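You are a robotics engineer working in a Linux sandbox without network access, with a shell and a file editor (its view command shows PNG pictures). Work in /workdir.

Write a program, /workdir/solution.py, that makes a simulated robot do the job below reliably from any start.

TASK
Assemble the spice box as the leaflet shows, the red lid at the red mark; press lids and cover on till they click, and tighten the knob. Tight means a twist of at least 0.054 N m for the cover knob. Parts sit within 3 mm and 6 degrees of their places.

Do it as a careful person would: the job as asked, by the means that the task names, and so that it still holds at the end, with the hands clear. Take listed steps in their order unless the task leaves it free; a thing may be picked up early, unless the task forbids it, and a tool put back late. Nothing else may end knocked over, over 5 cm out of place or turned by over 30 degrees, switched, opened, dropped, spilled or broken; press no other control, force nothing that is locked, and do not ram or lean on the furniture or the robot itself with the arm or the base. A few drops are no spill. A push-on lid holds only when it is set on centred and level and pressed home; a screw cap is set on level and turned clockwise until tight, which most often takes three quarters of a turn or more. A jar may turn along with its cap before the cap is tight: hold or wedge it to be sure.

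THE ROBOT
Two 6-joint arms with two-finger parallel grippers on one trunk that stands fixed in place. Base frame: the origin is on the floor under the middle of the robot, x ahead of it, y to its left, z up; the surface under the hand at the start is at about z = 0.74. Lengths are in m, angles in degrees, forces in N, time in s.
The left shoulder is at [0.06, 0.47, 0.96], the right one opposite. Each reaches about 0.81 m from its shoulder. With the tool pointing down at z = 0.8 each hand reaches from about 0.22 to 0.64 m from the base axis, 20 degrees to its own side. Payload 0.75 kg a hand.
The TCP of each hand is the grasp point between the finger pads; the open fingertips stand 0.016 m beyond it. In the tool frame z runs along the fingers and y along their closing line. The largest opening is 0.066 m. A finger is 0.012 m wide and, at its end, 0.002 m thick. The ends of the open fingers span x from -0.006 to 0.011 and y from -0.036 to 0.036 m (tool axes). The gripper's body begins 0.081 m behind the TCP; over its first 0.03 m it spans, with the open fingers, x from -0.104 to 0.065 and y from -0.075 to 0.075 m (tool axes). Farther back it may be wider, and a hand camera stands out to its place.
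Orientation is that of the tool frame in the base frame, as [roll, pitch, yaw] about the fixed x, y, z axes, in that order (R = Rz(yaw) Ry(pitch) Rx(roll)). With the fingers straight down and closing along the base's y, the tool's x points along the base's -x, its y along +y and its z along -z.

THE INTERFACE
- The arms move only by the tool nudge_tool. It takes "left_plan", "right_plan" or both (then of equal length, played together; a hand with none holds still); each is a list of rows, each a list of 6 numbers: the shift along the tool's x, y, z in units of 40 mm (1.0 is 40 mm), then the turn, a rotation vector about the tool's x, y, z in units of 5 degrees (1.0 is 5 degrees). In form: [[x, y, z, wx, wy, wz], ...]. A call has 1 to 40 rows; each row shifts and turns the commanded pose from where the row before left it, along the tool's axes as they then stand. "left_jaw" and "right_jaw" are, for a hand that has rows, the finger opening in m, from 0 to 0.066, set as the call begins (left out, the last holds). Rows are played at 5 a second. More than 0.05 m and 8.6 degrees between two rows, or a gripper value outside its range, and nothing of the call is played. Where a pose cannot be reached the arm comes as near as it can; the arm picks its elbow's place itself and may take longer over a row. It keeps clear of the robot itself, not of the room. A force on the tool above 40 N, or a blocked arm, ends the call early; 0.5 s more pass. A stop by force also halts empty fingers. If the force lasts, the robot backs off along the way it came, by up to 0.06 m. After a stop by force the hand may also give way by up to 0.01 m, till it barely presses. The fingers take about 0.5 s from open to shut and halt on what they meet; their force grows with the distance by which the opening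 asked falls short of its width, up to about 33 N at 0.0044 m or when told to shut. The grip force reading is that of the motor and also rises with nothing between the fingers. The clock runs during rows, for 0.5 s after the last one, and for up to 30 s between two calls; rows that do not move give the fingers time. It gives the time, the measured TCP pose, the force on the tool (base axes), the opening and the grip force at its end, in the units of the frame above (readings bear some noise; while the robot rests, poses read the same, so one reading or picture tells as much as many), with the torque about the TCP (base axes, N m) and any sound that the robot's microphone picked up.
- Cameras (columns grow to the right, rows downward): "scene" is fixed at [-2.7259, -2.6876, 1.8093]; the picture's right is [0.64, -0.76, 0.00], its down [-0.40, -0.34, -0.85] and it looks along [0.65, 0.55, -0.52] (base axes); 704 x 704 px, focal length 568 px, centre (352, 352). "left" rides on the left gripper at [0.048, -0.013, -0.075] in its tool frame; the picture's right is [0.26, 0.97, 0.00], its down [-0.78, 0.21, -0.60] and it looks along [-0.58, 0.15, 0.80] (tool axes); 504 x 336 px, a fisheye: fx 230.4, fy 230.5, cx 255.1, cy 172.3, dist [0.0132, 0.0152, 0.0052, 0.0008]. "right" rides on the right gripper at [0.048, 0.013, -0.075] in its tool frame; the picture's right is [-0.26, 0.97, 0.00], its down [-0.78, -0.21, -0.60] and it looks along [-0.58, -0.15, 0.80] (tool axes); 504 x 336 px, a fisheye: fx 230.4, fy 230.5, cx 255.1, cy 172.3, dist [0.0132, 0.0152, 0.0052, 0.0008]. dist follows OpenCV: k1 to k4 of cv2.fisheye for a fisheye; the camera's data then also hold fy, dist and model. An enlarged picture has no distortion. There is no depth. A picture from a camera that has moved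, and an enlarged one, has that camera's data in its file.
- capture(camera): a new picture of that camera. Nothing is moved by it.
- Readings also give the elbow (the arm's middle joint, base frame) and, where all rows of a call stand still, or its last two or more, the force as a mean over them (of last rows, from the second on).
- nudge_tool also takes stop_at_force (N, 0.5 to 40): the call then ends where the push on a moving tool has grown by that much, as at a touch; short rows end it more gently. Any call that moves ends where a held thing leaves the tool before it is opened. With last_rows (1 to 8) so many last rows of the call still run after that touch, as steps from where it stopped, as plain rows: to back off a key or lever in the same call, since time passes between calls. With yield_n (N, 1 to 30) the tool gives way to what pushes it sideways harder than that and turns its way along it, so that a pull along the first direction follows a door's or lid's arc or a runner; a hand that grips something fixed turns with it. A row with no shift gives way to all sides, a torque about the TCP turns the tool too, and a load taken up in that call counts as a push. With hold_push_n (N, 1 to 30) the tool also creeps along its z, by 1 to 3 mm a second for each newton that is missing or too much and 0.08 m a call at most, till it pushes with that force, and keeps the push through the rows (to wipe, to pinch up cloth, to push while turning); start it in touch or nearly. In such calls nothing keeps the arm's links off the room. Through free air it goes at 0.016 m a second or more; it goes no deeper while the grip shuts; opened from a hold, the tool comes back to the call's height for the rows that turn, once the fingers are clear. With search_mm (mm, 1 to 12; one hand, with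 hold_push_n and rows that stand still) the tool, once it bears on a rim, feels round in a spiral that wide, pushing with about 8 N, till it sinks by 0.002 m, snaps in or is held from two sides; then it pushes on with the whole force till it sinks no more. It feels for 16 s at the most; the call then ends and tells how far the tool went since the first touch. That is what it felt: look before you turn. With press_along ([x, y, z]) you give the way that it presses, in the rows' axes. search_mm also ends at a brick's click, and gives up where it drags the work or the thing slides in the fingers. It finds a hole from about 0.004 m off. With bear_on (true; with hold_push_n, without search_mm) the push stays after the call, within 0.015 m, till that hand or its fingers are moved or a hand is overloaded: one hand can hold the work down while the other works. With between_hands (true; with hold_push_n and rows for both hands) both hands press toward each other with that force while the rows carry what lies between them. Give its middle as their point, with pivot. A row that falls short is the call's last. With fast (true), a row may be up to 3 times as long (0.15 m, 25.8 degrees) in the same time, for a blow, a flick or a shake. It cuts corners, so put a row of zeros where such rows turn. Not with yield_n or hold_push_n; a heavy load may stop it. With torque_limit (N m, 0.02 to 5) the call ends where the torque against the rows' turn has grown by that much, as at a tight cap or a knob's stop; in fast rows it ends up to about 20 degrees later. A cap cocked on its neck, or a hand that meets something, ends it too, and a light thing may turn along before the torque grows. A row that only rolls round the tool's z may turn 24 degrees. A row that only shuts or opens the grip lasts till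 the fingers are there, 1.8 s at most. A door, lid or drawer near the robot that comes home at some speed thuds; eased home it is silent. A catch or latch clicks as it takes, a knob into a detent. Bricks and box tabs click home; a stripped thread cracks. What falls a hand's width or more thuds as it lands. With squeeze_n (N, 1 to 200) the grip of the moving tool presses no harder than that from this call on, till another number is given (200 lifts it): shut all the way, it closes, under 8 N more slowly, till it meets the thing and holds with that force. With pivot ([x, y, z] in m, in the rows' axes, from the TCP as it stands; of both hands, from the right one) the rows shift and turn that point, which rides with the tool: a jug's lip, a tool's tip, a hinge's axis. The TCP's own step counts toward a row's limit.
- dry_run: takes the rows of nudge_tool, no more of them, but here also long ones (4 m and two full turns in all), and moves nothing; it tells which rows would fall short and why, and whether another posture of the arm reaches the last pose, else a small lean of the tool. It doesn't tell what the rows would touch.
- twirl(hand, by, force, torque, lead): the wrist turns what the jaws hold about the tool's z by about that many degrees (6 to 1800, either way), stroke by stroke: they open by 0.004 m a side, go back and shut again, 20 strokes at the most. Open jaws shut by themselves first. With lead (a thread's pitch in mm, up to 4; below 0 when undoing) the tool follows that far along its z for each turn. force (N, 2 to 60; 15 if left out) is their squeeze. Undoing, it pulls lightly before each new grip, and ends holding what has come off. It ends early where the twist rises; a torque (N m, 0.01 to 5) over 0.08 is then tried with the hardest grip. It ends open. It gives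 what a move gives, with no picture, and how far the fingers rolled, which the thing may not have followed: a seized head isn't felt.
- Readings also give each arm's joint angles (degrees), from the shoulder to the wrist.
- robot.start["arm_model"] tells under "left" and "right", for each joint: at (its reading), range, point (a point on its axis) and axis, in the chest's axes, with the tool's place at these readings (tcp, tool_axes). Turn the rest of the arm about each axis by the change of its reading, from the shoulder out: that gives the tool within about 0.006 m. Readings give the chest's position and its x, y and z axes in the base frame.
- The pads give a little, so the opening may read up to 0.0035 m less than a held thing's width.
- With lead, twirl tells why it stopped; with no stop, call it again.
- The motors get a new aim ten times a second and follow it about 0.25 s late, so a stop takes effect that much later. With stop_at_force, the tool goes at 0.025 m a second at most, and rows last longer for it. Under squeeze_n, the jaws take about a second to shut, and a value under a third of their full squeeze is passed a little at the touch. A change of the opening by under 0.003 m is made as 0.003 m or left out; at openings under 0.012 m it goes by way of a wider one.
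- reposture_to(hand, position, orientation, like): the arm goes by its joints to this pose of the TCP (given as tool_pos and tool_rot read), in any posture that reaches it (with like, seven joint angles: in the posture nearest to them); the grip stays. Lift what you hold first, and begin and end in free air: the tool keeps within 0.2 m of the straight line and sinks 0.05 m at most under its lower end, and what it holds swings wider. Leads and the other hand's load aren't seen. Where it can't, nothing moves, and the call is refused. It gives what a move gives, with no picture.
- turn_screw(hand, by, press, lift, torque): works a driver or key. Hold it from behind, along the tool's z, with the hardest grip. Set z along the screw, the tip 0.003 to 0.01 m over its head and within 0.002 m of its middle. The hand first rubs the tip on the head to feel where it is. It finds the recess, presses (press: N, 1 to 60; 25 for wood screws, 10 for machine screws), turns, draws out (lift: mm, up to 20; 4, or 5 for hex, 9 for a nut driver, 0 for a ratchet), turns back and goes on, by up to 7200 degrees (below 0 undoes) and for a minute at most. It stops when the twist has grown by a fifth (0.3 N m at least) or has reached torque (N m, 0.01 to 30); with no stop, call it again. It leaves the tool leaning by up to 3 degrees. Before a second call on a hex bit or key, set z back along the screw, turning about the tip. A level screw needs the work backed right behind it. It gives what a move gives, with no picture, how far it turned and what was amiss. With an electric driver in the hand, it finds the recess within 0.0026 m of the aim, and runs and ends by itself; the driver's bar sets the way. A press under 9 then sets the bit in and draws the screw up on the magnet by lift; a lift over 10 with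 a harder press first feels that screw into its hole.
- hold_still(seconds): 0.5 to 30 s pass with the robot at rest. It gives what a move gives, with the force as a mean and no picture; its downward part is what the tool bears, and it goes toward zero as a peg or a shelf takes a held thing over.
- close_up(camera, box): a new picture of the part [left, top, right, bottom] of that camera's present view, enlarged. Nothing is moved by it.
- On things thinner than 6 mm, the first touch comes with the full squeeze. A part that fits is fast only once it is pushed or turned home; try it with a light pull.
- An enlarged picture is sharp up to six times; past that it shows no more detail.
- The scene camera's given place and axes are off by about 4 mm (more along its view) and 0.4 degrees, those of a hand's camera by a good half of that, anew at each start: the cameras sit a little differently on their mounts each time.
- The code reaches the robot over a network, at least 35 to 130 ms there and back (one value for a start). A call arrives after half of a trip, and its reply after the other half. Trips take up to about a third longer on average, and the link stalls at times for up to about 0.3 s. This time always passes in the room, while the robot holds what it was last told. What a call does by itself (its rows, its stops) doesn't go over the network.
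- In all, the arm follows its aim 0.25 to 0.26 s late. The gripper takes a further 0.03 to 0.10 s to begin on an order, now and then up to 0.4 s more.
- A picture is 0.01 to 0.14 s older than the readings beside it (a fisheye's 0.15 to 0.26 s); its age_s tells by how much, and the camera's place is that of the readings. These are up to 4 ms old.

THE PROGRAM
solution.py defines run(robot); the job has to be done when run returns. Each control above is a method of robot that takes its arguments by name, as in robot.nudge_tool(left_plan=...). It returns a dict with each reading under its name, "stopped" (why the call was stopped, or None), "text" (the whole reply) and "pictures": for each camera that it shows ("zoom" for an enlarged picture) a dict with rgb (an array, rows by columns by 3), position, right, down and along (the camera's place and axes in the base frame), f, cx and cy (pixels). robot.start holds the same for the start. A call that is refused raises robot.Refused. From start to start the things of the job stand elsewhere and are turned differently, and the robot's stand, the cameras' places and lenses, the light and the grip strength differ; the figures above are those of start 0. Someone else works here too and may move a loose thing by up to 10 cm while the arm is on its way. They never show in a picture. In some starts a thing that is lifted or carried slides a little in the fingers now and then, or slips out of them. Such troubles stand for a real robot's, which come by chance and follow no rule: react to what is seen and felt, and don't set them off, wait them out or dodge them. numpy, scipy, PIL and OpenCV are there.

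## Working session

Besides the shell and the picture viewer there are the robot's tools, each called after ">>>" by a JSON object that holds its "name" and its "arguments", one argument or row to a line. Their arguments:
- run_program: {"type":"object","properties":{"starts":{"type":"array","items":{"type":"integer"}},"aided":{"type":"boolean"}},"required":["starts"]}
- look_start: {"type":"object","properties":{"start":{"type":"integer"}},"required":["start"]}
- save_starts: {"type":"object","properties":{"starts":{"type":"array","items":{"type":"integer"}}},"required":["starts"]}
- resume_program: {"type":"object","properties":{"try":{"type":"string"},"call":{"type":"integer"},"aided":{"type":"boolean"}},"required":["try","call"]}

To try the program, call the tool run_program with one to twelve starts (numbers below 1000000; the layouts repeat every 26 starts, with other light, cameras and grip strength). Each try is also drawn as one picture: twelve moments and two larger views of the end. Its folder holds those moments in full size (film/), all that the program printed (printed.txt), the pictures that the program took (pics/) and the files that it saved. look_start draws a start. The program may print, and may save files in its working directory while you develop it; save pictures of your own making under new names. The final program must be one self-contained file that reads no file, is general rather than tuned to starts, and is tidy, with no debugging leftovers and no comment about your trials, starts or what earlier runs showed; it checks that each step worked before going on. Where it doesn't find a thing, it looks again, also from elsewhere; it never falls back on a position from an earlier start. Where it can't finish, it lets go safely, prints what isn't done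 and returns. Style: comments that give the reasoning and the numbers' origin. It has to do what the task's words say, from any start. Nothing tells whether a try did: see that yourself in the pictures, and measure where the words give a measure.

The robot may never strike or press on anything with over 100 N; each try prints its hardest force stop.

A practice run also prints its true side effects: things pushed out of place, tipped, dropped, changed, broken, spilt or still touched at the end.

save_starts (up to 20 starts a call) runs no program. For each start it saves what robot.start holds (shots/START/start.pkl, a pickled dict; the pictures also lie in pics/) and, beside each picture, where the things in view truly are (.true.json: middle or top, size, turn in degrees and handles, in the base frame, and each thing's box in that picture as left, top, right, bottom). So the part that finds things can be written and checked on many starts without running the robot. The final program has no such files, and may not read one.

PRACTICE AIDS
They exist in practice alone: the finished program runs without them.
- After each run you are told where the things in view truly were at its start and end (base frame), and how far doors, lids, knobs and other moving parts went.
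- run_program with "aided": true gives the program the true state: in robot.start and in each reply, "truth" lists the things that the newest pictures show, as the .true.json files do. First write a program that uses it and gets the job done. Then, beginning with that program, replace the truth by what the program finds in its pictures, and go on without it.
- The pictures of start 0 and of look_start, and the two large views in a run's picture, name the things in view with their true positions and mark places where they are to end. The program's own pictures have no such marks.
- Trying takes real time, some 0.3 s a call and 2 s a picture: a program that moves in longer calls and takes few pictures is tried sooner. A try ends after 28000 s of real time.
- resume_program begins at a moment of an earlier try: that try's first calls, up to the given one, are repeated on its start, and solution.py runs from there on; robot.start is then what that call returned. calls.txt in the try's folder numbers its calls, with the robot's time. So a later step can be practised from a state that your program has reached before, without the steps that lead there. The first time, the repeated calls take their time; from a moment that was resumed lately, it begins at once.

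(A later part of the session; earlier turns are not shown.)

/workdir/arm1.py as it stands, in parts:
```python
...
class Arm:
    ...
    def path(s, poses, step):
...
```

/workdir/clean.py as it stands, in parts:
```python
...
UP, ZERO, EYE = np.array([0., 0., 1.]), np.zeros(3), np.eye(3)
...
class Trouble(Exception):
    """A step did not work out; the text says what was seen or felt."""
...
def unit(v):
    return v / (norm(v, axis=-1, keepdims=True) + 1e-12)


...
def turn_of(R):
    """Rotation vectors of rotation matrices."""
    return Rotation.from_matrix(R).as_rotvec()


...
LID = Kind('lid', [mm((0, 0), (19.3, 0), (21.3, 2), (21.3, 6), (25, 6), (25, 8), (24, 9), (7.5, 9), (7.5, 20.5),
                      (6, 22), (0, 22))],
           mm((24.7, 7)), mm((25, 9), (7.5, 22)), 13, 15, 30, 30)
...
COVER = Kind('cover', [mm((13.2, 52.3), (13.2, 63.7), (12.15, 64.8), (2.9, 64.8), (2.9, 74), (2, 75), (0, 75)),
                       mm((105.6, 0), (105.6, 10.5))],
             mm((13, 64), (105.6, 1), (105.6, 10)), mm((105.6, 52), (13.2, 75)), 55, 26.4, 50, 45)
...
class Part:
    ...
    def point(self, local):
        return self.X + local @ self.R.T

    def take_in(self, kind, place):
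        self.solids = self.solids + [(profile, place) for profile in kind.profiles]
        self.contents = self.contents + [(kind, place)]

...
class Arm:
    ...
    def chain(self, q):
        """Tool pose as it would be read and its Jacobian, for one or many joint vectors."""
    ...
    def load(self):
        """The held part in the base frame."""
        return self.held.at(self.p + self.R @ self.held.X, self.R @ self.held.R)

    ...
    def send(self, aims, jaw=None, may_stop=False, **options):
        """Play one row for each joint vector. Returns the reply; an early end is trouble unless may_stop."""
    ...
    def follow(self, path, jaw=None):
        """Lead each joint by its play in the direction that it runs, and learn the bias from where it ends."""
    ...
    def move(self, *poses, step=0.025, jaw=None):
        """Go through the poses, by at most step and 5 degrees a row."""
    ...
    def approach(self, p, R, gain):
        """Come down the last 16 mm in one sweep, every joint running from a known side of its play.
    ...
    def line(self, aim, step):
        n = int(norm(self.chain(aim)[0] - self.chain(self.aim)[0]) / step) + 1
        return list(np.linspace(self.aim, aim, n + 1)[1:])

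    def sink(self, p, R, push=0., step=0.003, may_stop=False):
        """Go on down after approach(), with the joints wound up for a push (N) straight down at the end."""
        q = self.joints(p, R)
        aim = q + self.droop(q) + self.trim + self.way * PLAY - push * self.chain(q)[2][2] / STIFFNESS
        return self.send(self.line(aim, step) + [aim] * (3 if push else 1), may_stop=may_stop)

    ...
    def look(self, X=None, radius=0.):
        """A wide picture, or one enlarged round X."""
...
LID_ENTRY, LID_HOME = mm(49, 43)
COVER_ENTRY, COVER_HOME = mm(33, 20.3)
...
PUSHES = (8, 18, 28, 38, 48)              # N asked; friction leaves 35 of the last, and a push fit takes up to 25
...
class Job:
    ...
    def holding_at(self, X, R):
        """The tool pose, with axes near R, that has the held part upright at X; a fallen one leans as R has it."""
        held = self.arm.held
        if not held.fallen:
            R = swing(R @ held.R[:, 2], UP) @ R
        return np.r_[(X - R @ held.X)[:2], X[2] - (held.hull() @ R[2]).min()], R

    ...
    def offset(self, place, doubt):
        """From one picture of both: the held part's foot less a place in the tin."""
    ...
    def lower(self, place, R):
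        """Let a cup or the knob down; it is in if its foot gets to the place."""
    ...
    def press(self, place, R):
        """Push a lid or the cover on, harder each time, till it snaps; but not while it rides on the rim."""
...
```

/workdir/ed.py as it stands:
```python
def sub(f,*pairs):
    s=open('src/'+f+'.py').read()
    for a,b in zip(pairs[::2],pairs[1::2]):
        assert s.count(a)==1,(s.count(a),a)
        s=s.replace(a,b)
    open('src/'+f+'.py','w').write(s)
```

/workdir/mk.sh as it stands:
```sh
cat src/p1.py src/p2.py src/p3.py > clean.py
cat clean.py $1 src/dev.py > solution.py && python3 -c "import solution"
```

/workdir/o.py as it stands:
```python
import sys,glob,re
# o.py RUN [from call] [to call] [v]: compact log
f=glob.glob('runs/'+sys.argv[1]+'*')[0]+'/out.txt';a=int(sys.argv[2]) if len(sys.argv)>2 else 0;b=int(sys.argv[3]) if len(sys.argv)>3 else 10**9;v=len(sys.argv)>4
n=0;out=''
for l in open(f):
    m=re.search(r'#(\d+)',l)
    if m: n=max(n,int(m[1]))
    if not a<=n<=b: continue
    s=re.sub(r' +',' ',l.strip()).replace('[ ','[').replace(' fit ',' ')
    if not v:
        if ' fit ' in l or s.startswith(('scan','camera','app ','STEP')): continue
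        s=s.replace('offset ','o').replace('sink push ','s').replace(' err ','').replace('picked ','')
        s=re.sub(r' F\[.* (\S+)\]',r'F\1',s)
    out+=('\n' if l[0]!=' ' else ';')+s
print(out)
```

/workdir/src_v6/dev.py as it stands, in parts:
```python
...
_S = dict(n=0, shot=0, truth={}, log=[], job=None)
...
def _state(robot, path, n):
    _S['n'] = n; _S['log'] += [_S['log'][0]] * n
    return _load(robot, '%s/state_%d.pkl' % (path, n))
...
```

```bash
cd /workdir && for s in 21 47 73; do python3 o.py 050_start$s | grep -E "PLAN.*(blue|yellow|red|white|black|green|orange|cover)" | cut -c1-330; echo; done
cat > solution.py <<'EOF'
def run(robot):
    print('\n'.join(l for l in robot.start['text'].split('\n') if not l.startswith(('right_', 'chest'))))
    for t in robot.start.get('truth', []):
        if 'blue' in t['name'] or t.get('tilt'): print(t)
    r = robot.capture(camera='left')
    for t in r.get('truth', []):
        if 'blue' in t['name'] or t.get('tilt'): print(t)
    robot.close_up(camera='left', box=[130, 60, 380, 310])
EOF
```

```text
PLAN #244 white [711 255] left c1.4 35/0;s0[2.2 -3.0 4.4]F1.3;w13.5 held [19.9 0.2 29.3];o[-4.5 -2.4 30.6];o[-1.0 1.6 5.1];o[0.9 -0.9 5.1];o[0.2 0.4 4.8];s8[-0.5 0.6 0.7]F8.6;s18[-0.1 0.2 0.4]F15.9;#263 heard: snap;s28[-0.6 0.2 -0.5]F21.5;s0[0.4 -0.9 0.9]F4.9;h43.9
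PLAN #267 black [583 -54] right c1.0 30/0;s0[-1.9 -0.5 -1.9]F2.2;w13.3 held [9.0 -0.1 27.0];o[2.4 -1.0 32.8];o[0.5 -0.7 2.5];s8[-0.2 0.5 0.4]F9.1;s18[-0.2 0.8 0.2]F16.9;#283 heard: snap;s28[-0.1 0.2 -0.8]F21.5;s0[-0.2 0.7 0.2]F5.3;h43.2
PLAN #287 green [677 -330] right c0.5 20/0;s0[0.1 2.0 0.8]F2.0;w13.3 held [10.5 -0.1 29.9];o[0.5 2.9 30.7];o[-0.2 -0.5 3.8];s8[-0.1 -0.4 0.7]F9.6;s18[-0.6 -0.7 -0.3]F16.5;#302 heard: snap;s28[-0.7 -1.2 -1.1]F18.7;s0[-0.8 -0.4 -0.2]F5.2;h43.8
PLAN #306 orange [580 -237] right c0.3 10/0;s0[-2.8 -0.2 -2.4]F1.6;w13.5 held [3.3 -0.1 28.0];o[-0.3 4.7 33.2];o[0.9 1.2 4.4];o[0.6 0.2 4.1];s8[-0.6 0.3 -0.3]F8.7;#322 heard: snap;s18[-0.1 0.1 -1.2]F15.7;s0[-0.3 0.3 -0.2]F3.3;h43.4
PLAN #326 blue [620 35] left c1.9 40/0;s0[0.4 -1.3 0.5]F2.3;w13.5 held [16.8 0.2 26.6];o[-2.0 -2.1 32.3];o[-2.3 1.8 0.7];o[-0.5 -0.2 3.9];s8[-0.8 -0.1 -0.6]F7.0;#343 heard: snap;s18[-0.2 -0.2 -2.0]F14.6;s0[-0.3 -0.8 -0.3]F1.5;h42.5
PLAN #347 yellow [631 136] left c0.7 25/0;s0[-1.7 -0.2 -3.2]F1.3;w13.5 held [7.6 0.2 27.2];o[-0.5 3.0 34.9];o[-0.0 1.6 3.4];o[0.0 0.4 4.4];s8[-0.1 0.2 0.7]F11.1;s18[-0.3 -0.1 0.5]F17.1;#364 heard: snap;s28[-0.3 0.1 -0.8]F22.7;s0[-0.0 -0.8 0.6]F4.8;h43.4
PLAN #368 red [584 -128] right c0.5 20/0;s0[-1.4 0.5 -1.3]F1.5;w13.5 held [8.1 -0.1 29.1];o[0.7 3.0 35.4];o[1.8 -0.3 5.3];o[-0.5 -1.3 3.7];o[0.2 0.5 4.1];s8[-0.1 -0.2 0.3]F9.7;#387 heard: snap;s18[0.4 -0.1 -2.3]F13.6;s0[0.5 0.7 -1.2]F3.9;h43.5
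PLAN #391 cover [411 -297] right c0.0 10/0;s0[-0.7 0.3 -0.4]F3.7;w25.0 held [12.7 -0.3 70.7];o[-2.2 0.9 33.3];o[-0.0 -0.4 1.8];s8[0.7 -0.2 -1.3]F5.1;s18[1.1 -0.1 -1.6]F13.8;s28[1.1 -0.2 -1.6]F19.3;#407 heard: snap;s38[1.5 -0.0 -2.6]F24.2;s0[1.1 0.4 -1.8]F3.8;h19.5

PLAN #301 white [711 254] left c1.3 30/0;s0[-1.7 -0.5 -1.5]F2.5;w13.7 held [10.7 0.2 27.6];o[-5.0 -3.7 28.9];o[1.3 -1.6 6.7];o[-1.1 -0.5 3.4];o[-0.9 -1.4 4.6];o[-0.7 1.0 3.8];s8[-0.6 0.4 0.6]F9.1;#321 heard: snap;s18[-0.2 -0.3 -0.5]F15.5;s0[0.1 -0.5 0.9]F4.2;h44.4
PLAN #325 black [583 -54] right c1.1 30/0;s0[-1.8 -0.9 -1.7]F0.8;w13.3 held [10.9 0.0 28.2];o[0.4 6.0 34.9];o[1.5 4.4 5.4];o[1.1 2.0 4.3];o[-0.0 1.1 6.1];s8[-0.7 0.4 1.0]F8.2;s18[-1.3 0.2 0.3]F16.2;s28[-1.2 0.1 0.1]F23.5;#350 heard: snap;s38[-1.5 -0.5 -1.5]F27.5;s0[-1.5 0.6 -0.5]F0.2;h43.9
PLAN #354 green [677 -329] right c0.5 20/0;s0[0.8 0.7 0.9]F1.8;w13.3 held [10.6 0.1 29.4];o[5.0 4.5 34.5];o[0.5 1.4 5.0];o[0.1 0.5 5.3];s8[-0.2 0.4 1.2]F10.3;s18[-1.0 -0.2 -1.4]F16.2;#371 heard: snap;s28[-0.9 -0.3 -2.3]F18.5;s0[-1.4 -0.1 -1.2]F2.0;h44.1
PLAN #375 orange [580 -237] right c0.3 10/0;s0[-1.1 0.5 -0.4]F2.1;w13.7 held [5.1 -0.0 29.1];o[0.6 3.4 32.6];o[0.9 -0.3 5.7];s8[0.1 -0.5 0.7]F10.4;#389 heard: snap;s18[0.2 -0.1 -0.4]F16.5;s0[0.0 0.3 0.6]F5.5;h43.5
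PLAN #393 blue [619 36] left c1.9 40/0;s0[1.2 -2.4 2.2]F1.0;w13.3 held [20.0 0.3 26.6];o[-1.9 -3.2 32.0];o[1.6 0.6 2.6];o[0.6 0.3 4.7];s8[-0.7 0.2 -0.8]F8.9;s18[-0.8 -0.3 -1.1]F15.3;#411 heard: snap;s28[-0.5 -0.2 -2.3]F21.5;s0[-0.3 -0.4 -0.9]F2.6;h42.7
PLAN #415 yellow [631 135] left c0.7 25/0;s0[-0.9 -1.7 2.4]F1.6;w13.7 held [12.3 0.3 31.0];o[1.4 -4.0 35.5];o[-1.7 -1.4 5.7];o[0.4 -0.1 4.6];s8[0.1 0.4 -0.2]F10.0;s18[0.0 0.2 -0.5]F15.7;#432 heard: snap;s28[-0.3 0.6 -1.7]F20.3;s0[-0.2 0.6 -0.5]F4.1;h43.4
PLAN #436 red [585 -127] right c0.5 20/0;s0[-0.7 1.4 0.2]F1.5;w13.7 held [9.6 -0.0 29.0];o[4.5 3.3 29.2];o[0.9 1.2 2.8];o[0.9 -0.2 4.5];s8[-0.3 -0.4 -0.1]F9.9;s18[-0.3 -0.6 -0.3]F15.9;#454 heard: snap;s28[0.2 -0.8 -1.3]F21.0;s0[0.0 0.1 -0.2]F3.8;h43.2
PLAN #458 cover [411 -297] right c0.0 10/0;s0[0.5 0.3 -0.7]F1.4;w25.2 held [14.6 -0.2 70.0];o[0.2 1.1 39.7];o[0.2 -1.4 2.3];o[1.2 -0.3 4.2];o[0.8 0.1 4.2];s8[0.5 0.0 -0.9]F6.5;s18[0.7 0.2 -1.3]F14.7;#477 heard: snap;s28[1.4 -0.1 -2.0]F18.1;s0[1.1 0.2 -1.1]F3.0;h19.7

PLAN #219 white [710 254] left c1.3 30/0;s0[-1.5 -2.9 -0.3]F2.1;w13.6 held [11.9 0.1 28.2];o[-1.4 -5.1 35.7];o[0.8 -0.6 3.3];o[-0.1 -0.3 4.8];s8[-0.9 -0.0 1.4]F8.6;#235 heard: snap;s18[-0.5 -0.0 0.0]F16.4;s0[0.2 -0.4 1.4]F5.1;h44.8
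PLAN #239 black [583 -55] right c1.0 30/0;s0[-2.2 -1.6 -3.0]F2.3;w13.6 held [8.6 -0.0 27.3];o[2.1 -1.7 31.1];o[0.5 0.7 3.2];s8[-0.5 0.6 0.6]F12.2;#254 heard: snap;s18[-0.2 0.6 -0.5]F16.1;s0[-0.3 1.1 0.8]F4.4;h43.6
PLAN #258 green [676 -331] right c0.5 20/0
PLAN #302 green [766 -337] right c3.1 45/0;s0[-0.2 0.7 -0.1]F1.6;w13.3 held [17.2 0.1 25.6];o[-4.3 7.8 29.7];o[-2.2 -1.4 -0.3];o[-0.3 0.9 3.4];s8[-1.2 0.4 1.5]F9.8;s18[-1.9 -0.1 -0.7]F15.4;#320 heard: snap;s28[-0.9 -0.1 -2.5]F20.3;s0[-1.5 0.2 -1.3]F1.4;h43.8
PLAN #324 orange [579 -237] right c0.3 10/0;s0[-0.2 -0.7 0.7]F2.0;w13.6 held [6.0 0.1 30.7];o[5.4 1.8 33.8];o[-1.1 0.4 3.1];o[1.1 0.4 5.4];o[0.6 0.1 5.2];s8[-0.4 -0.6 0.4]F9.6;#342 heard: snap;s18[0.0 -0.0 -0.6]F17.4;s0[-0.1 0.4 0.5]F3.5;h43.7
PLAN #346 blue [620 35] left c1.9 40/0;s0[1.1 -0.5 2.8]F2.1;w13.6 held [18.5 0.2 28.2];o[-2.1 -0.2 28.8];o[0.2 2.7 3.6];o[0.3 1.1 4.6];o[-0.1 -0.1 2.5];s8[-0.9 -0.4 -0.0]F8.2;s18[-0.7 -0.3 -1.1]F14.7;#366 heard: snap;s28[-1.0 0.3 -2.1]F18.8;s0[-0.5 0.0 -1.0]F3.9;h42.7
PLAN #370 yellow [631 135] left c0.7 25/0;s0[-2.8 0.2 -3.1]F2.6;w13.6 held [6.4 0.2 28.0];o[3.0 -1.7 37.0];o[0.5 0.8 3.7];s8[-0.6 0.1 0.3]F9.7;s18[-0.8 0.4 -0.0]F16.3;#385 heard: snap;s28[-0.7 0.3 -1.3]F19.9;s0[-0.4 -0.3 -0.0]F3.5;h43.0
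PLAN #389 red [584 -128] right c0.5 20/0;s0[-3.2 1.7 -2.7]F1.0;w13.6 held [6.9 -0.0 27.6];o[1.8 4.8 36.6];o[-0.6 -0.4 5.9];s8[-1.0 -0.6 0.5]F8.7;s18[-0.9 -0.4 0.2]F16.1;#405 heard: snap;s28[-0.6 -0.8 -1.0]F21.8;s0[-0.7 -0.0 0.3]F3.5;h43.8
PLAN #409 cover [410 -297] right c0.0 10/0;s0[-0.5 0.6 0.2]F1.7;w25.2 held [12.5 -0.4 70.5];o[2.1 4.1 41.6];o[-0.1 -0.4 3.8];s8[0.7 -0.8 -1.3]F6.0;s18[1.0 -0.5 -1.6]F13.4;#426 heard: snap;s28[1.3 -0.4 -2.5]F18.2;s0[1.0 -0.1 -1.6]F4.4;h19.7
```

>>> {"name": "resume_program", "arguments": {
  "try": "049_start21",
  "call": 330,
  "aided": true
}}

```text
start 21: the program ran to its end; ended at 549 s after 2 calls; force stops 0; side effects: sp lid blue is still touched; picture: runs/051_start21/film.png
truly, at the start (base frame, m): spice tin middle [0.407, -0.043, 0.756], turned -169.0 degrees; spice cup middle [0.528, 0.132, 0.762], turned 26.0 degrees; spice cup middle [0.306, 0.189, 0.762], turned 156.0 degrees; spice cup middle [0.596, 0.296, 0.762], turned -106.0 degrees; spice cup middle [0.361, 0.277, 0.762], turned 41.0 degrees; spice cup middle [0.442, 0.127, 0.762], turned -84.0 degrees; spice cup middle [0.471, 0.293, 0.762], turned -82.0 degrees; spice cup middle [0.583, 0.22, 0.762], turned -88.0 degrees; red cup lid middle [0.584, -0.128, 0.751], turned -88.0 degrees; green cup lid middle [0.676, -0.329, 0.751], turned -14.0 degrees; black cup lid middle [0.583, -0.051, 0.751], turned -80.0 degrees; white cup lid middle [0.71, 0.257, 0.751], turned 64.0 degrees; blue cup lid middle [0.619, 0.039, 0.751], turned -167.0 degrees; orange cup lid middle [0.579, -0.234, 0.751], turned -101.0 degrees; clear cover middle [0.408, -0.3, 0.777], turned 83.0 degrees; drum handle middle [0.445, 0.47, 0.778], turned -90.0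 degrees
truly, at the end (base frame, m): spice tin middle [0.41, -0.048, 0.756], turned -168.0 degrees; spice cup middle [0.422, -0.111, 0.766], turned 5.0 degrees; spice cup middle [0.348, -0.027, 0.766], turned 145.0 degrees; spice cup middle [0.456, -0.004, 0.766], turned -165.0 degrees; spice cup middle [0.396, 0.015, 0.766], turned 20.0 degrees; spice cup middle [0.409, -0.048, 0.766], turned -97.0 degrees; spice cup middle [0.361, -0.09, 0.766], turned -99.0 degrees; spice cup middle [0.47, -0.068, 0.766], turned -133.0 degrees; red cup lid middle [0.584, -0.128, 0.751], turned -88.0 degrees; yellow cup lid middle [0.63, 0.138, 0.751], turned -105.0 degrees; green cup lid middle [0.361, -0.09, 0.794], turned 24.0 degrees; black cup lid middle [0.422, -0.111, 0.794], turned -63.0 degrees; white cup lid middle [0.47, -0.068, 0.794], turned 29.0 degrees; blue cup lid middle [0.455, -0.002, 0.797], turned 163.0 degrees; orange cup lid middle [0.409, -0.048, 0.794], turned -74.0 degrees; clear cover middle [0.408, -0.3, 0.777], turned 83.0 degrees
clock: 548.8
left_tool_pos: [0.4569, 0.002, 0.8157]
left_tool_rot: [179.7, 41.2, 109.5]
left_force: [5.1, -4.4, 29.2]
left_mean force: [5.16, -4.6, 28.5]
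left_wrist_torque: [-0.16, -0.07, 0.03]
left_gripper_width: 0.0135
left_grasp_force: 33.2
left_joint angles: [44.4, 42.8, 0.0, 82.5, 46.4, 23.2, -64.2]
left_elbow: [0.237, 0.297, 1.1399]
left joints allow a turn about the tool's z of: [110.0, -240.0]
{'name': 'spice cup', 'centre': [0.456, -0.004, 0.766], 'size': [0.049, 0.049, 0.045], 'yaw': -165.0, 'tilt': 1, 'foot_top_z': [0.743, 0.789]}
{'name': 'blue cup lid', 'centre': [0.455, -0.002, 0.797], 'size': [0.05, 0.05, 0.022], 'yaw': 163.0, 'tilt': 8, 'foot_top_z': [0.781, 0.813]}
{'name': 'spice cup', 'centre': [0.456, -0.004, 0.766], 'size': [0.049, 0.049, 0.045], 'yaw': -165.0, 'tilt': 1, 'foot_top_z': [0.743, 0.789]}
{'name': 'blue cup lid', 'centre': [0.455, -0.002, 0.797], 'size': [0.05, 0.05, 0.022], 'yaw': 163.0, 'tilt': 8, 'foot_top_z': [0.781, 0.813]}
```

>>> {"name": "resume_program", "arguments": {
  "try": "049_start21",
  "call": 331,
  "aided": true
}}

```text
start 21: the program ran to its end; ended at 551 s after 2 calls; force stops 0; side effects: sp cup2 is still touched; sp cup3 is still touched; picture: runs/052_start21/film.png
truly, at the start (base frame, m): spice tin middle [0.407, -0.043, 0.756], turned -169.0 degrees; spice cup middle [0.528, 0.132, 0.762], turned 26.0 degrees; spice cup middle [0.306, 0.189, 0.762], turned 156.0 degrees; spice cup middle [0.596, 0.296, 0.762], turned -106.0 degrees; spice cup middle [0.361, 0.277, 0.762], turned 41.0 degrees; spice cup middle [0.442, 0.127, 0.762], turned -84.0 degrees; spice cup middle [0.471, 0.293, 0.762], turned -82.0 degrees; spice cup middle [0.583, 0.22, 0.762], turned -88.0 degrees; red cup lid middle [0.584, -0.128, 0.751], turned -88.0 degrees; green cup lid middle [0.676, -0.329, 0.751], turned -14.0 degrees; black cup lid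 middle [0.583, -0.051, 0.751], turned -80.0 degrees; white cup lid middle [0.71, 0.257, 0.751], turned 64.0 degrees; blue cup lid middle [0.619, 0.039, 0.751], turned -167.0 degrees; orange cup lid middle [0.579, -0.234, 0.751], turned -101.0 degrees; clear cover middle [0.408, -0.3, 0.777], turned 83.0 degrees; drum handle middle [0.445, 0.47, 0.778], turned -90.0 degrees
truly, at the end (base frame, m): spice tin middle [0.407, -0.047, 0.756], turned -167.0 degrees; spice cup middle [0.421, -0.11, 0.766], turned 5.0 degrees; spice cup middle [0.346, -0.028, 0.766], turned 145.0 degrees; spice cup middle [0.461, 0.001, 0.774], turned -157.0 degrees; spice cup middle [0.393, 0.015, 0.766], turned 20.0 degrees; spice cup middle [0.407, -0.048, 0.766], turned -97.0 degrees; spice cup middle [0.36, -0.09, 0.766], turned -98.0 degrees; spice cup middle [0.469, -0.067, 0.766], turned -134.0 degrees; red cup lid middle [0.585, -0.128, 0.751], turned -87.0 degrees; yellow cup lid middle [0.63, 0.138, 0.751], turned -105.0 degrees; green cup lid middle [0.36, -0.09, 0.794], turned 25.0 degrees; black cup lid middle [0.421, -0.11, 0.794], turned -63.0 degrees; white cup lid middle [0.469, -0.067, 0.794], turned 29.0 degrees; blue cup lid middle [0.505, -0.173, 0.751], turned -48.0 degrees; orange cup lid middle [0.407, -0.048, 0.794], turned -74.0 degrees; clear cover middle [0.408, -0.3, 0.777], turned 83.0 degrees
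clock: 550.6
left_tool_pos: [0.4517, 0.0079, 0.8001]
left_tool_rot: [-177.7, 39.4, 112.3]
left_force: [4.6, -3.0, 25.6]
left_mean force: [4.6, -3.35, 24.97]
left_wrist_torque: [-0.28, 0.89, 0.12]
left_gripper_width: 0.0655
left_grasp_force: 0.1
left_joint angles: [44.3, 43.8, 0.0, 83.2, 46.2, 23.5, -62.5]
left_elbow: [0.24, 0.295, 1.1349]
left joints allow a turn about the tool's z of: [110.0, -240.0]
{'name': 'spice cup', 'centre': [0.461, 0.001, 0.774], 'size': [0.049, 0.049, 0.045], 'yaw': -157.0, 'tilt': 28, 'foot_top_z': [0.741, 0.808]}
{'name': 'blue cup lid', 'centre': [0.505, -0.173, 0.751], 'size': [0.05, 0.05, 0.022], 'yaw': -48.0, 'tilt': 0, 'foot_top_z': [0.74, 0.762]}
{'name': 'spice cup', 'centre': [0.461, 0.001, 0.774], 'size': [0.049, 0.049, 0.045], 'yaw': -157.0, 'tilt': 28, 'foot_top_z': [0.741, 0.808]}
{'name': 'blue cup lid', 'centre': [0.505, -0.173, 0.751], 'size': [0.05, 0.05, 0.022], 'yaw': -48.0, 'tilt': 0, 'foot_top_z': [0.74, 0.762]}
```

>>> {"name": "resume_program", "arguments": {
  "try": "049_start21",
  "call": 326,
  "aided": true
}}

```text
start 21: the program ran to its end; ended at 539 s after 2 calls; force stops 0; side effects: sp lid blue is still touched; picture: runs/053_start21/film.png
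truly, at the start (base frame, m): spice tin middle [0.407, -0.043, 0.756], turned -169.0 degrees; spice cup middle [0.528, 0.132, 0.762], turned 26.0 degrees; spice cup middle [0.306, 0.189, 0.762], turned 156.0 degrees; spice cup middle [0.596, 0.296, 0.762], turned -106.0 degrees; spice cup middle [0.361, 0.277, 0.762], turned 41.0 degrees; spice cup middle [0.442, 0.127, 0.762], turned -84.0 degrees; spice cup middle [0.471, 0.293, 0.762], turned -82.0 degrees; spice cup middle [0.583, 0.22, 0.762], turned -88.0 degrees; red cup lid middle [0.584, -0.128, 0.751], turned -88.0 degrees; green cup lid middle [0.676, -0.329, 0.751], turned -14.0 degrees; black cup lid middle [0.583, -0.051, 0.751], turned -80.0 degrees; white cup lid middle [0.71, 0.257, 0.751], turned 64.0 degrees; blue cup lid middle [0.619, 0.039, 0.751], turned -167.0 degrees; orange cup lid middle [0.579, -0.234, 0.751], turned -101.0 degrees; clear cover middle [0.408, -0.3, 0.777], turned 83.0 degrees; drum handle middle [0.445, 0.47, 0.778], turned -90.0 degrees
truly, at the end (base frame, m): spice tin middle [0.41, -0.048, 0.756], turned -168.0 degrees; spice cup middle [0.422, -0.111, 0.766], turned 5.0 degrees; spice cup middle [0.348, -0.027, 0.766], turned 145.0 degrees; spice cup middle [0.456, -0.005, 0.766], turned -167.0 degrees; spice cup middle [0.396, 0.015, 0.766], turned 20.0 degrees; spice cup middle [0.409, -0.048, 0.766], turned -97.0 degrees; spice cup middle [0.361, -0.09, 0.766], turned -99.0 degrees; spice cup middle [0.47, -0.069, 0.766], turned -133.0 degrees; red cup lid middle [0.584, -0.128, 0.751], turned -88.0 degrees; yellow cup lid middle [0.63, 0.138, 0.751], turned -105.0 degrees; green cup lid middle [0.361, -0.09, 0.794], turned 24.0 degrees; black cup lid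 middle [0.422, -0.111, 0.794], turned -63.0 degrees; white cup lid middle [0.47, -0.069, 0.794], turned 29.0 degrees; blue cup lid middle [0.456, -0.003, 0.797], turned 162.0 degrees; orange cup lid middle [0.409, -0.048, 0.794], turned -75.0 degrees; clear cover middle [0.408, -0.3, 0.777], turned 83.0 degrees
clock: 539.2
left_tool_pos: [0.4578, 0.0004, 0.8211]
left_tool_rot: [-179.8, 41.8, 110.4]
left_force: [-1.7, 2.6, 9.7]
left_mean force: [-2.03, 2.86, 9.45]
left_wrist_torque: [-0.05, -0.02, -0.01]
left_gripper_width: 0.0135
left_grasp_force: 33.2
left_joint angles: [44.4, 42.4, 0.0, 82.4, 46.9, 23.2, -63.9]
left_elbow: [0.236, 0.298, 1.1409]
left joints allow a turn about the tool's z of: [110.0, -240.0]
{'name': 'blue cup lid', 'centre': [0.456, -0.003, 0.797], 'size': [0.05, 0.05, 0.022], 'yaw': 162.0, 'tilt': 9, 'foot_top_z': [0.781, 0.813]}
{'name': 'blue cup lid', 'centre': [0.456, -0.003, 0.797], 'size': [0.05, 0.05, 0.022], 'yaw': 162.0, 'tilt': 9, 'foot_top_z': [0.781, 0.813]}
```

>>> {"name": "resume_program", "arguments": {
  "try": "049_start21",
  "call": 325,
  "aided": true
}}

```text
start 21: the program ran to its end; ended at 536 s after 2 calls; force stops 0; side effects: sp lid blue is still touched; sp lid blue does not stay where it was left; picture: runs/054_start21/film.png
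truly, at the start (base frame, m): spice tin middle [0.407, -0.043, 0.756], turned -169.0 degrees; spice cup middle [0.528, 0.132, 0.762], turned 26.0 degrees; spice cup middle [0.306, 0.189, 0.762], turned 156.0 degrees; spice cup middle [0.596, 0.296, 0.762], turned -106.0 degrees; spice cup middle [0.361, 0.277, 0.762], turned 41.0 degrees; spice cup middle [0.442, 0.127, 0.762], turned -84.0 degrees; spice cup middle [0.471, 0.293, 0.762], turned -82.0 degrees; spice cup middle [0.583, 0.22, 0.762], turned -88.0 degrees; red cup lid middle [0.584, -0.128, 0.751], turned -88.0 degrees; green cup lid middle [0.676, -0.329, 0.751], turned -14.0 degrees; black cup lid middle [0.583, -0.051, 0.751], turned -80.0 degrees; white cup lid middle [0.71, 0.257, 0.751], turned 64.0 degrees; blue cup lid middle [0.619, 0.039, 0.751], turned -167.0 degrees; orange cup lid middle [0.579, -0.234, 0.751], turned -101.0 degrees; clear cover middle [0.408, -0.3, 0.777], turned 83.0 degrees; drum handle middle [0.445, 0.47, 0.778], turned -90.0 degrees
truly, at the end (base frame, m): spice tin middle [0.41, -0.048, 0.756], turned -168.0 degrees; spice cup middle [0.422, -0.111, 0.766], turned 5.0 degrees; spice cup middle [0.348, -0.027, 0.766], turned 145.0 degrees; spice cup middle [0.458, -0.005, 0.766], turned -167.0 degrees; spice cup middle [0.396, 0.015, 0.766], turned 20.0 degrees; spice cup middle [0.409, -0.048, 0.766], turned -97.0 degrees; spice cup middle [0.361, -0.09, 0.766], turned -99.0 degrees; spice cup middle [0.47, -0.069, 0.766], turned -133.0 degrees; red cup lid middle [0.584, -0.128, 0.751], turned -88.0 degrees; yellow cup lid middle [0.63, 0.138, 0.751], turned -105.0 degrees; green cup lid middle [0.361, -0.09, 0.794], turned 24.0 degrees; black cup lid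 middle [0.422, -0.111, 0.794], turned -63.0 degrees; white cup lid middle [0.47, -0.069, 0.794], turned 29.0 degrees; blue cup lid middle [0.456, -0.004, 0.804], turned 158.0 degrees; orange cup lid middle [0.409, -0.048, 0.794], turned -75.0 degrees; clear cover middle [0.408, -0.3, 0.777], turned 83.0 degrees
1.16 times; it has an f, cx and cy of its own
{'name': 'blue cup lid', 'centre': [0.456, -0.004, 0.804], 'size': [0.05, 0.05, 0.022], 'yaw': 158.0, 'tilt': 0, 'foot_top_z': [0.793, 0.815]}
{'name': 'blue cup lid', 'centre': [0.456, -0.004, 0.804], 'size': [0.05, 0.05, 0.022], 'yaw': 158.0, 'tilt': 0, 'foot_top_z': [0.793, 0.815]}
```

```bash
cd /workdir && PYTHONPATH=. python3 - <<'EOF'
from ed import sub
sub('p2',"""        self.send(aims + aims[-1:] * 2, jaw)                          # at rest by the time that a picture shows
""","""        # A push may have left the aim far off. The rows at the end bring the arm to rest before a picture.
        self.send(self.line(aims[0], 0.04) + aims[1:] + aims[-1:] * 2, jaw)
""",
"""        for i in range(1, len(path), 38):
            self.follow(path[i:i + 38], jaw)
""","""        for i in range(1, len(path), 35):                             # a call takes 40 rows, and follow() adds some
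            self.follow(path[i:i + 35], jaw)
""",
"""        n = int(norm(self.chain(aim)[0] - self.chain(self.aim)[0]) / step) + 1
""",'''        """Aims from the present one to another, by at most step and 7 degrees a row; over 8.6 would be refused."""
        p, R, _ = self.chain(np.array([self.aim, aim]))
        n = int(max(norm(p[1] - p[0]) / step, np.degrees(norm(turn_of(R[0].T @ R[1]))) / 7)) + 1
''')
sub('p3',"""            if self.press(home, R) if kind in (LID, COVER) else self.lower(home, R):
                break
            arm.move((arm.p + 0.016 * UP, arm.R), step=0.004)         # straight out, or the tin is dragged along
        else:
            raise Trouble(f'the {kind.name} does not go home')
        pose, arm.held = self.holding_at(self.tin.point(home), R), None
        self.tin.take_in(kind, home)
""","""            if self.press(home, R) if kind in (LID, COVER) else self.lower(home, R):
                break
            p, axes = arm.p, arm.R        # ease the push off and go straight out, or the tin is dragged along
            arm.sink(p, axes)
            arm.move((p + 0.016 * UP, axes), step=0.004)
        else:
            raise Trouble(f'the {kind.name} does not go home')
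        pose, arm.held = self.holding_at(self.tin.point(home), R), None
        self.tin.take_in(kind, home)
""")
EOF
cat > e.py <<'EOF'

# experiment: the first try of each lid and of the cover is set off centre; every push is looked at
_X = dict(k=0, last=None)
_MISS = [(-3, 0), (3, 0), (-2.5, 1.5), (0, 3), (-3.5, 0), (2.5, -2), (-2.6, 0), (-3, 0)]
def _press(self, place, R):
    arm = self.arm
    key = (arm.held.kind.name, arm.held.colour)
    d = ZERO
    if _X['last'] != key:
        _X['last'] = key
        a, b = _MISS[_X['k'] % 8]; _X['k'] += 1
        u = unit((self.tin.point(place) - arm.shoulder) * [1, 1, 0])
        d = (a * u + b * np.cross(UP, u)) / 1000
        print('   # FORCED', a, b)
        entry = place + ((LID_ENTRY - LID_HOME) if arm.held.kind is LID else (COVER_ENTRY - COVER_HOME)) * UP
        arm.approach(*self.holding_at(self.tin.point(entry) + 0.004 * UP + d, R), 0.)
    pose = self.holding_at(self.tin.point(place) + 0.001 * UP + d, R)
    for push in PUSHES:
        reply = self.arm.sink(*pose, push, may_stop=True)
        riding = push > PUSHES[0] and self.arm.p[2] > pose[0][2] + 0.0018
        tin, held = self.tin, arm.held
        miss = self.offset(place, 1.5)
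        T = [o for o in _S['truth'] if o['name'].startswith(held.colour or 'clear')]
        print('   # LOOK %d lean %.1f TRUE %s' % (push, np.degrees(np.arccos(arm.load().R[2, 2])), [(o['tilt'], o['centre'][2]) for o in T]))
        self.tin, arm.held = tin, held
        if 'snap' in reply['text'] or reply['stopped'] or riding:
            break
    return 'snap' in reply['text']
Job.press = _press
def run(robot):
    job = _state(robot, '050_start21', 244)
    job.run()
EOF
sh mk.sh e.py; ls runs/050_start21/state_244.pkl
```

```text
runs/050_start21/state_244.pkl
```

>>> {"name": "resume_program", "arguments": {
  "try": "050_start21",
  "call": 244,
  "aided": true
}}

```text
start 21: the program ran to its end; ended at 3029 s after 1127 calls; force stops 0; side effects: none; picture: runs/055_start21/film.png
truly, at the start (base frame, m): spice tin middle [0.407, -0.043, 0.756], turned -169.0 degrees; spice cup middle [0.528, 0.132, 0.762], turned 26.0 degrees; spice cup middle [0.306, 0.189, 0.762], turned 156.0 degrees; spice cup middle [0.596, 0.296, 0.762], turned -106.0 degrees; spice cup middle [0.361, 0.277, 0.762], turned 41.0 degrees; spice cup middle [0.442, 0.127, 0.762], turned -84.0 degrees; spice cup middle [0.471, 0.293, 0.762], turned -82.0 degrees; spice cup middle [0.583, 0.22, 0.762], turned -88.0 degrees; red cup lid middle [0.584, -0.128, 0.751], turned -88.0 degrees; green cup lid middle [0.676, -0.329, 0.751], turned -14.0 degrees; black cup lid middle [0.583, -0.051, 0.751], turned -80.0 degrees; white cup lid middle [0.71, 0.257, 0.751], turned 64.0 degrees; blue cup lid middle [0.619, 0.039, 0.751], turned -167.0 degrees; orange cup lid middle [0.579, -0.234, 0.751], turned -101.0 degrees; clear cover middle [0.408, -0.3, 0.777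], turned 83.0 degrees; drum handle middle [0.445, 0.47, 0.778], turned -90.0 degrees
truly, at the end (base frame, m): spice tin middle [0.424, -0.04, 0.756], turned -165.0 degrees; spice cup middle [0.439, -0.103, 0.766], turned 7.0 degrees; spice cup middle [0.469, 0.004, 0.766], turned -164.0 degrees; spice cup middle [0.407, 0.021, 0.766], turned 4.0 degrees; spice cup middle [0.424, -0.041, 0.766], turned -95.0 degrees; spice cup middle [0.377, -0.086, 0.766], turned -97.0 degrees; spice cup middle [0.724, 0.25, 0.762], turned -91.0 degrees; red cup lid middle [0.584, -0.128, 0.751], turned -88.0 degrees; yellow cup lid middle [0.63, 0.138, 0.751], turned -105.0 degrees; green cup lid middle [0.676, -0.329, 0.751], turned -14.0 degrees; black cup lid middle [0.583, -0.051, 0.751], turned -80.0 degrees; blue cup lid middle [0.619, 0.039, 0.751], turned -167.0 degrees; orange cup lid middle [0.579, -0.234, 0.751], turned -101.0 degrees; clear cover middle [0.408, -0.3, 0.777], turned 83.0 degrees; cover knob middle [0.608, -0.353, 0.753], turned 85.0 degrees; drum handle middle [0.445, 0.47, 0.778], turned -90.0 degrees
the white lid: the lid does not go home
the white lid: the lid was not found
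the white lid: the left arm cannot reach [0.6 0.2 0.9]
the white lid: the left arm cannot reach [0.6 0.2 0.9]
the white lid: the lid was not found
the white lid: the left arm cannot reach [0.6 0.2 0.9]
Not done: the white lid, the black lid, the green lid, the orange lid, the blue lid, the yellow lid, the red lid, the cover, the knob, tightening the knob.
calls 1371 cpu 982
```

```bash
cd /workdir; grep -n -v -E "^    (#[0-9]+ )?fit|^  app |^  scan" runs/055_start21/out.txt | head -120 | cut -c1-170
```

```text
1:STEP #244 the white lid
2:PLAN #244 white [711 255] left c1.4 35/0 
6:  sink push 0 err [ 3.1 -3.5  5.3] F[ 0.9 -0.4  1.9]
9:  picked w13.5 held [20.8  0.2 29.4]
13:  offset [-4.6 -2.2 30.8]
18:  offset [-0.9  1.7  5.4]
23:  offset [-0.3 -0.4  4.2]
24:   # FORCED -3 0
26:  sink push 8 err [ 0.8 -0.3  2.0] F[-0.9  1.5  9.6]
30:  offset [-1.6  1.8  2.9]
31:   # LOOK 8 lean 1.4 TRUE [(2, 0.796)]
32:  sink push 18 err [ 1.1 -0.5  1.4] F[ 3.3 -3.4 15.2]
36:  offset [-1.5  1.9  2.5]
37:   # LOOK 18 lean 2.1 TRUE [(3, 0.796)]
38:  sink push 28 err [ 1.0 -0.3  1.1] F[ 2.0 -0.9 20.4]
42:  offset [-1.3  1.9  2.3]
43:   # LOOK 28 lean 2.0 TRUE [(3, 0.796)]
44:  sink push 38 err [ 1.0  0.5 -0.5] F[ 7.4 -7.2 24.2]
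48:  offset [-0.7  1.7  1.2]
49:   # LOOK 38 lean 3.6 TRUE [(3, 0.795)]
50:  sink push 48 err [-0.5  1.9 -7.1] F[  8.1 -10.0  29.4]
54:  offset [-0.5  1.4  1.1]
55:   # LOOK 48 lean 4.7 TRUE [(3, 0.795)]
56:   #270 heard: snap
57:  sink push 0 err [-0.3 -0.6 -1.4] F[ 2.3 -0.6  4.3]
61:  offset [ 2.2 -5.9 39.6]
66:  offset [-2.1  1.7  3.1]
71:  offset [-0.5 -0.0  4.3]
72:  sink push 8 err [-0.6  0.4 -0.1] F[-1.2  3.2 10.3]
76:  offset [ 0.2 -0.1  0.8]
77:   # LOOK 8 lean 0.2 TRUE [(1, 0.794)]
78:  sink push 18 err [-0.4  0.1 -0.3] F[-1.8  1.9 18.9]
82:  offset [ 0.2 -0.2  0.6]
83:   # LOOK 18 lean 0.2 TRUE [(1, 0.794)]
84:  sink push 28 err [-0.4  0.1 -0.5] F[-2.2  3.8 23.6]
88:  offset [ 0.1 -0.0  0.6]
89:   # LOOK 28 lean 0.3 TRUE [(1, 0.794)]
90:  sink push 38 err [-0.3  0.2 -0.6] F[-2.1  2.6 29.5]
94:  offset [ 0.2 -0.1  0.3]
95:   # LOOK 38 lean 0.4 TRUE [(0, 0.794)]
96:  sink push 48 err [-0.6  0.1 -0.7] F[-0.5  1.7 35.2]
100:  offset [0.0 0.1 0.3]
101:   # LOOK 48 lean 0.4 TRUE [(0, 0.794)]
102:  sink push 0 err [ 0.4 -0.1  0.6] F[-3.3  3.8  6.2]
106:  offset [ 0.4  0.3 28.2]
111:  offset [ 0.2 -0.4  3.5]
112:  sink push 8 err [-0.4  0.6 -0.5] F[-0.1  0.5  8.9]
116:  offset [-0.7  1.2  0.5]
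117:   # LOOK 8 lean 0.1 TRUE [(0, 0.794)]
118:  sink push 18 err [-0.5  0.2 -0.6] F[ 0.4  0.5 15.3]
122:  offset [-0.7  0.8  0.3]
123:   # LOOK 18 lean 0.1 TRUE [(0, 0.794)]
124:  sink push 28 err [-0.5  0.4 -0.7] F[-1.7  3.5 21.9]
128:  offset [-0.9  0.9  0.3]
129:   # LOOK 28 lean 0.2 TRUE [(0, 0.794)]
130:  sink push 38 err [-0.8  0.3 -0.9] F[-1.7  2.8 28.4]
134:  offset [-1.1  1.1  0.4]
135:   # LOOK 38 lean 0.0 TRUE [(0, 0.794)]
136:  sink push 48 err [-0.9  0.3 -1.0] F[-3.0  5.4 34.8]
140:  offset [-1.1  1.2  0.2]
141:   # LOOK 48 lean 0.1 TRUE [(0, 0.794)]
142:  sink push 0 err [ 0.2 -0.7  0.6] F[0.4 0.6 4.3]
143:the white lid: the lid does not go home
144:STEP #305 the white lid
145:  set_down left [711.5 256.8 739.0] 35/-0 lean 0
149:  sink push 2 err [18.4 -7.4 38.0] F[ 3.2 -0.8 27.2]
155:SURVEY #317
216:SURVEYED #401 missing [('lid', 'white')]
223:DROPPEDIN #407 False
224:FINDFALLEN #407
260:  seek #408 [465 -62]/0: 0.00 
302:  seek #411 [ 465 -172]/0: 0.00 
334:  seek #414 [355 -62]/0: 0.00 
364:  seek #417 [575 -62]/0: 0.00 
399:  seek #420 [465  48]/0: 0.00 
443:  seek #423 [ 355 -172]/0: 0.00 
472:  seek #426 [ 575 -172]/0: 0.00 
513:  seek #429 [355  48]/0: 0.25 
540:  seek #432 [575  48]/0: 0.00 
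569:  seek #435 [685 -62]/0: 0.00 
610:  seek #438 [ 465 -282]/0: 0.00 
639:  seek #441 [245 -62]/0: 0.00 
672:  seek #445 [465 158]/0: 0.00 
718:  seek #449 [ 355 -282]/0: 0.00 
755:  seek #452 [ 575 -282]/0: 0.00 
785:  seek #455 [ 245 -172]/0: 0.00 
811:  seek #458 [ 685 -172]/0: 0.00 
840:  seek #461 [245  48]/0: 0.00 
869:  seek #464 [685  48]/0: 0.00 
896:  seek #468 [355 158]/0: 0.00 
927:  seek #471 [575 158]/0: 0.00 
966:  seek #475 [ 245 -282]/0: 0.00 
993:  seek #478 [ 685 -282]/0: 0.00 
1026:  seek #482 [245 158]/0: 0.00 
1058:  seek #485 [685 158]/0: 0.37 
1087:  seek #489 [ 465 -392]/0: 0.00 
1116:  seek #493 [465 268]/0: 0.00 
1142:  seek #496 [795 -62]/0: 0.00 
1182:  seek #500 [ 355 -392]/0: 0.00 
1208:  seek #503 [ 575 -392]/0: 0.00 
1242:  seek #507 [355 268]/0: 0.00 
1270:  seek #510 [575 268]/0: 0.00 
1297:  seek #514 [ 795 -172]/0: 0.00 
1324:  seek #517 [795  48]/0: 0.00 
1364:  seek #520 [ 245 -392]/0: 0.00 
1395:  seek #523 [ 685 -392]/0: 0.00 
1424:  seek #527 [245 268]/0: 0.00 
1455:  seek #530 [685 268]/0: 0.00 
1483:  seek #534 [ 795 -282]/0: 0.36 
1509:  seek #538 [795 158]/0: 0.00 
1538:  seek #541 [465 378]/0: 0.00 
1567:  seek #544 [355 378]/0: 0.00 
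1597:  seek #547 [575 378]/0: 0.00 
1623:  seek #551 [ 795 -392]/0: 0.00 
1649:  seek #555 [795 268]/0: 0.00 
1681:  seek #558 [245 378]/0: 0.00 
1717:  seek #561 [685 378]/0: 0.00 
1743:  seek #564 [795 378]/0: 0.00 
1744:the white lid: the lid was not found
1745:STEP #566 the white lid
```

```bash
cd /workdir && PYTHONPATH=. python3 - <<'EOF'
from ed import sub
sub('p3',"""            p, axes = arm.p, arm.R        # ease the push off and go straight out, or the tin is dragged along
            arm.sink(p, axes)
            arm.move((p + 0.016 * UP, axes), step=0.004)
""","""            arm.move((arm.p + 0.016 * UP, arm.R), step=0.004)         # straight out, or the tin is dragged along
""",
"""        pose = self.holding_at(self.tin.point(place) + 0.001 * UP, R)
        for push in PUSHES:
            reply = self.arm.sink(*pose, push, may_stop=True)
            riding = push > PUSHES[0] and self.arm.p[2] > pose[0][2] + 0.0018     # one that is in is within 1 mm
            if 'snap' in reply['text'] or reply['stopped'] or riding:
                break
        return 'snap' in reply['text']
""","""        arm, pose = self.arm, self.holding_at(self.tin.point(place) + 0.001 * UP, R)
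        for push in PUSHES:
            reply = arm.sink(*pose, push, may_stop=True)
            if 'snap' in reply['text']:
                return True
            riding = push > PUSHES[0] and arm.p[2] > pose[0][2] + 0.0018          # one that is in is within 1 mm
            if reply['stopped'] or riding:
                break
        return 'snap' in arm.sink(arm.p, arm.R)['text']               # eases off; a late snap is told only now
""")
EOF
cat > e_miss.py <<'EOF'

# experiment: the first try of each lid and of the cover is set off centre
_X = dict(k=0, last=None)
_MISS = [(-3.5, 0), (3.5, 0), (-3, 2), (0, 3.5), (-3.5, 0), (3, -2), (-4, 0), (-3.5, 0)]
_press0 = Job.press
def _press(self, place, R):
    arm = self.arm
    key = (arm.held.kind.name, arm.held.colour)
    d = ZERO
    if _X['last'] != key:
        _X['last'] = key
        a, b = _MISS[_X['k'] % 8]; _X['k'] += 1
        u = unit((self.tin.point(place) - arm.shoulder) * [1, 1, 0])
        d = (a * u + b * np.cross(UP, u)) / 1000
        print('   # FORCED', a, b)
        entry = place + ((LID_ENTRY - LID_HOME) if arm.held.kind is LID else (COVER_ENTRY - COVER_HOME)) * UP
        arm.approach(*self.holding_at(self.tin.point(entry) + 0.004 * UP + d, R), 0.)
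    ok = _press0(self, place + d @ self.tin.R, R)
    if not ok:
        arm.look(arm.p, 0.05)
        print('   # TRUE', [(o['name'], o['tilt'], o['centre']) for o in _S['truth'] if o['tilt']])
    return ok
Job.press = _press
def _ff(self): raise RuntimeError('stop the experiment')
Job.find_fallen = _ff
EOF
cp e_miss.py e.py; cat >> e.py <<'EOF'
def run(robot):
    job = _state(robot, '050_start21', 244)
    job.run()
EOF
sed -i 's/_ff(self)/_ff0(self)/; s/Job.find_fallen = _ff$/Job.find_fallen = _ff0/' e.py e_miss.py; sh mk.sh e.py
```

```text
(no output)
```

>>> {"name": "resume_program", "arguments": {
  "try": "050_start21",
  "call": 244,
  "aided": true
}}

```text
start 21: the program ran to its end; ended at 1267 s after 460 calls; force stops 0; side effects: none; picture: runs/056_start21/film.png
truly, at the start (base frame, m): spice tin middle [0.407, -0.043, 0.756], turned -169.0 degrees; spice cup middle [0.528, 0.132, 0.762], turned 26.0 degrees; spice cup middle [0.306, 0.189, 0.762], turned 156.0 degrees; spice cup middle [0.596, 0.296, 0.762], turned -106.0 degrees; spice cup middle [0.361, 0.277, 0.762], turned 41.0 degrees; spice cup middle [0.442, 0.127, 0.762], turned -84.0 degrees; spice cup middle [0.471, 0.293, 0.762], turned -82.0 degrees; spice cup middle [0.583, 0.22, 0.762], turned -88.0 degrees; red cup lid middle [0.584, -0.128, 0.751], turned -88.0 degrees; green cup lid middle [0.676, -0.329, 0.751], turned -14.0 degrees; black cup lid middle [0.583, -0.051, 0.751], turned -80.0 degrees; white cup lid middle [0.71, 0.257, 0.751], turned 64.0 degrees; blue cup lid middle [0.619, 0.039, 0.751], turned -167.0 degrees; orange cup lid middle [0.579, -0.234, 0.751], turned -101.0 degrees; clear cover middle [0.408, -0.3, 0.777], turned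 83.0 degrees; drum handle middle [0.445, 0.47, 0.778], turned -90.0 degrees
truly, at the end (base frame, m): spice tin middle [0.4, -0.046, 0.756], turned -171.0 degrees; spice cup middle [0.411, -0.109, 0.766], turned 1.0 degrees; spice cup middle [0.341, -0.023, 0.766], turned 147.0 degrees; spice cup middle [0.451, -0.007, 0.766], turned -166.0 degrees; spice cup middle [0.39, 0.017, 0.766], turned -2.0 degrees; spice cup middle [0.4, -0.047, 0.766], turned -101.0 degrees; spice cup middle [0.35, -0.087, 0.766], turned -106.0 degrees; spice cup middle [0.46, -0.069, 0.766], turned -133.0 degrees; red cup lid middle [0.39, 0.017, 0.794], turned -70.0 degrees; yellow cup lid middle [0.341, -0.023, 0.794], turned -139.0 degrees; green cup lid middle [0.35, -0.087, 0.794], turned 20.0 degrees; black cup lid middle [0.411, -0.109, 0.794], turned -97.0 degrees; white cup lid middle [0.46, -0.069, 0.794], turned 28.0 degrees; blue cup lid middle [0.451, -0.007, 0.794], turned 177.0 degrees; orange cup lid middle [0.4, -0.047, 0.794], turned -78.0 degrees; clear cover middle [0.4, -0.046, 0.798], turned 103.0 degrees
the white lid: the lid left the fingers
The spice box is assembled.
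calls 704 cpu 67
```

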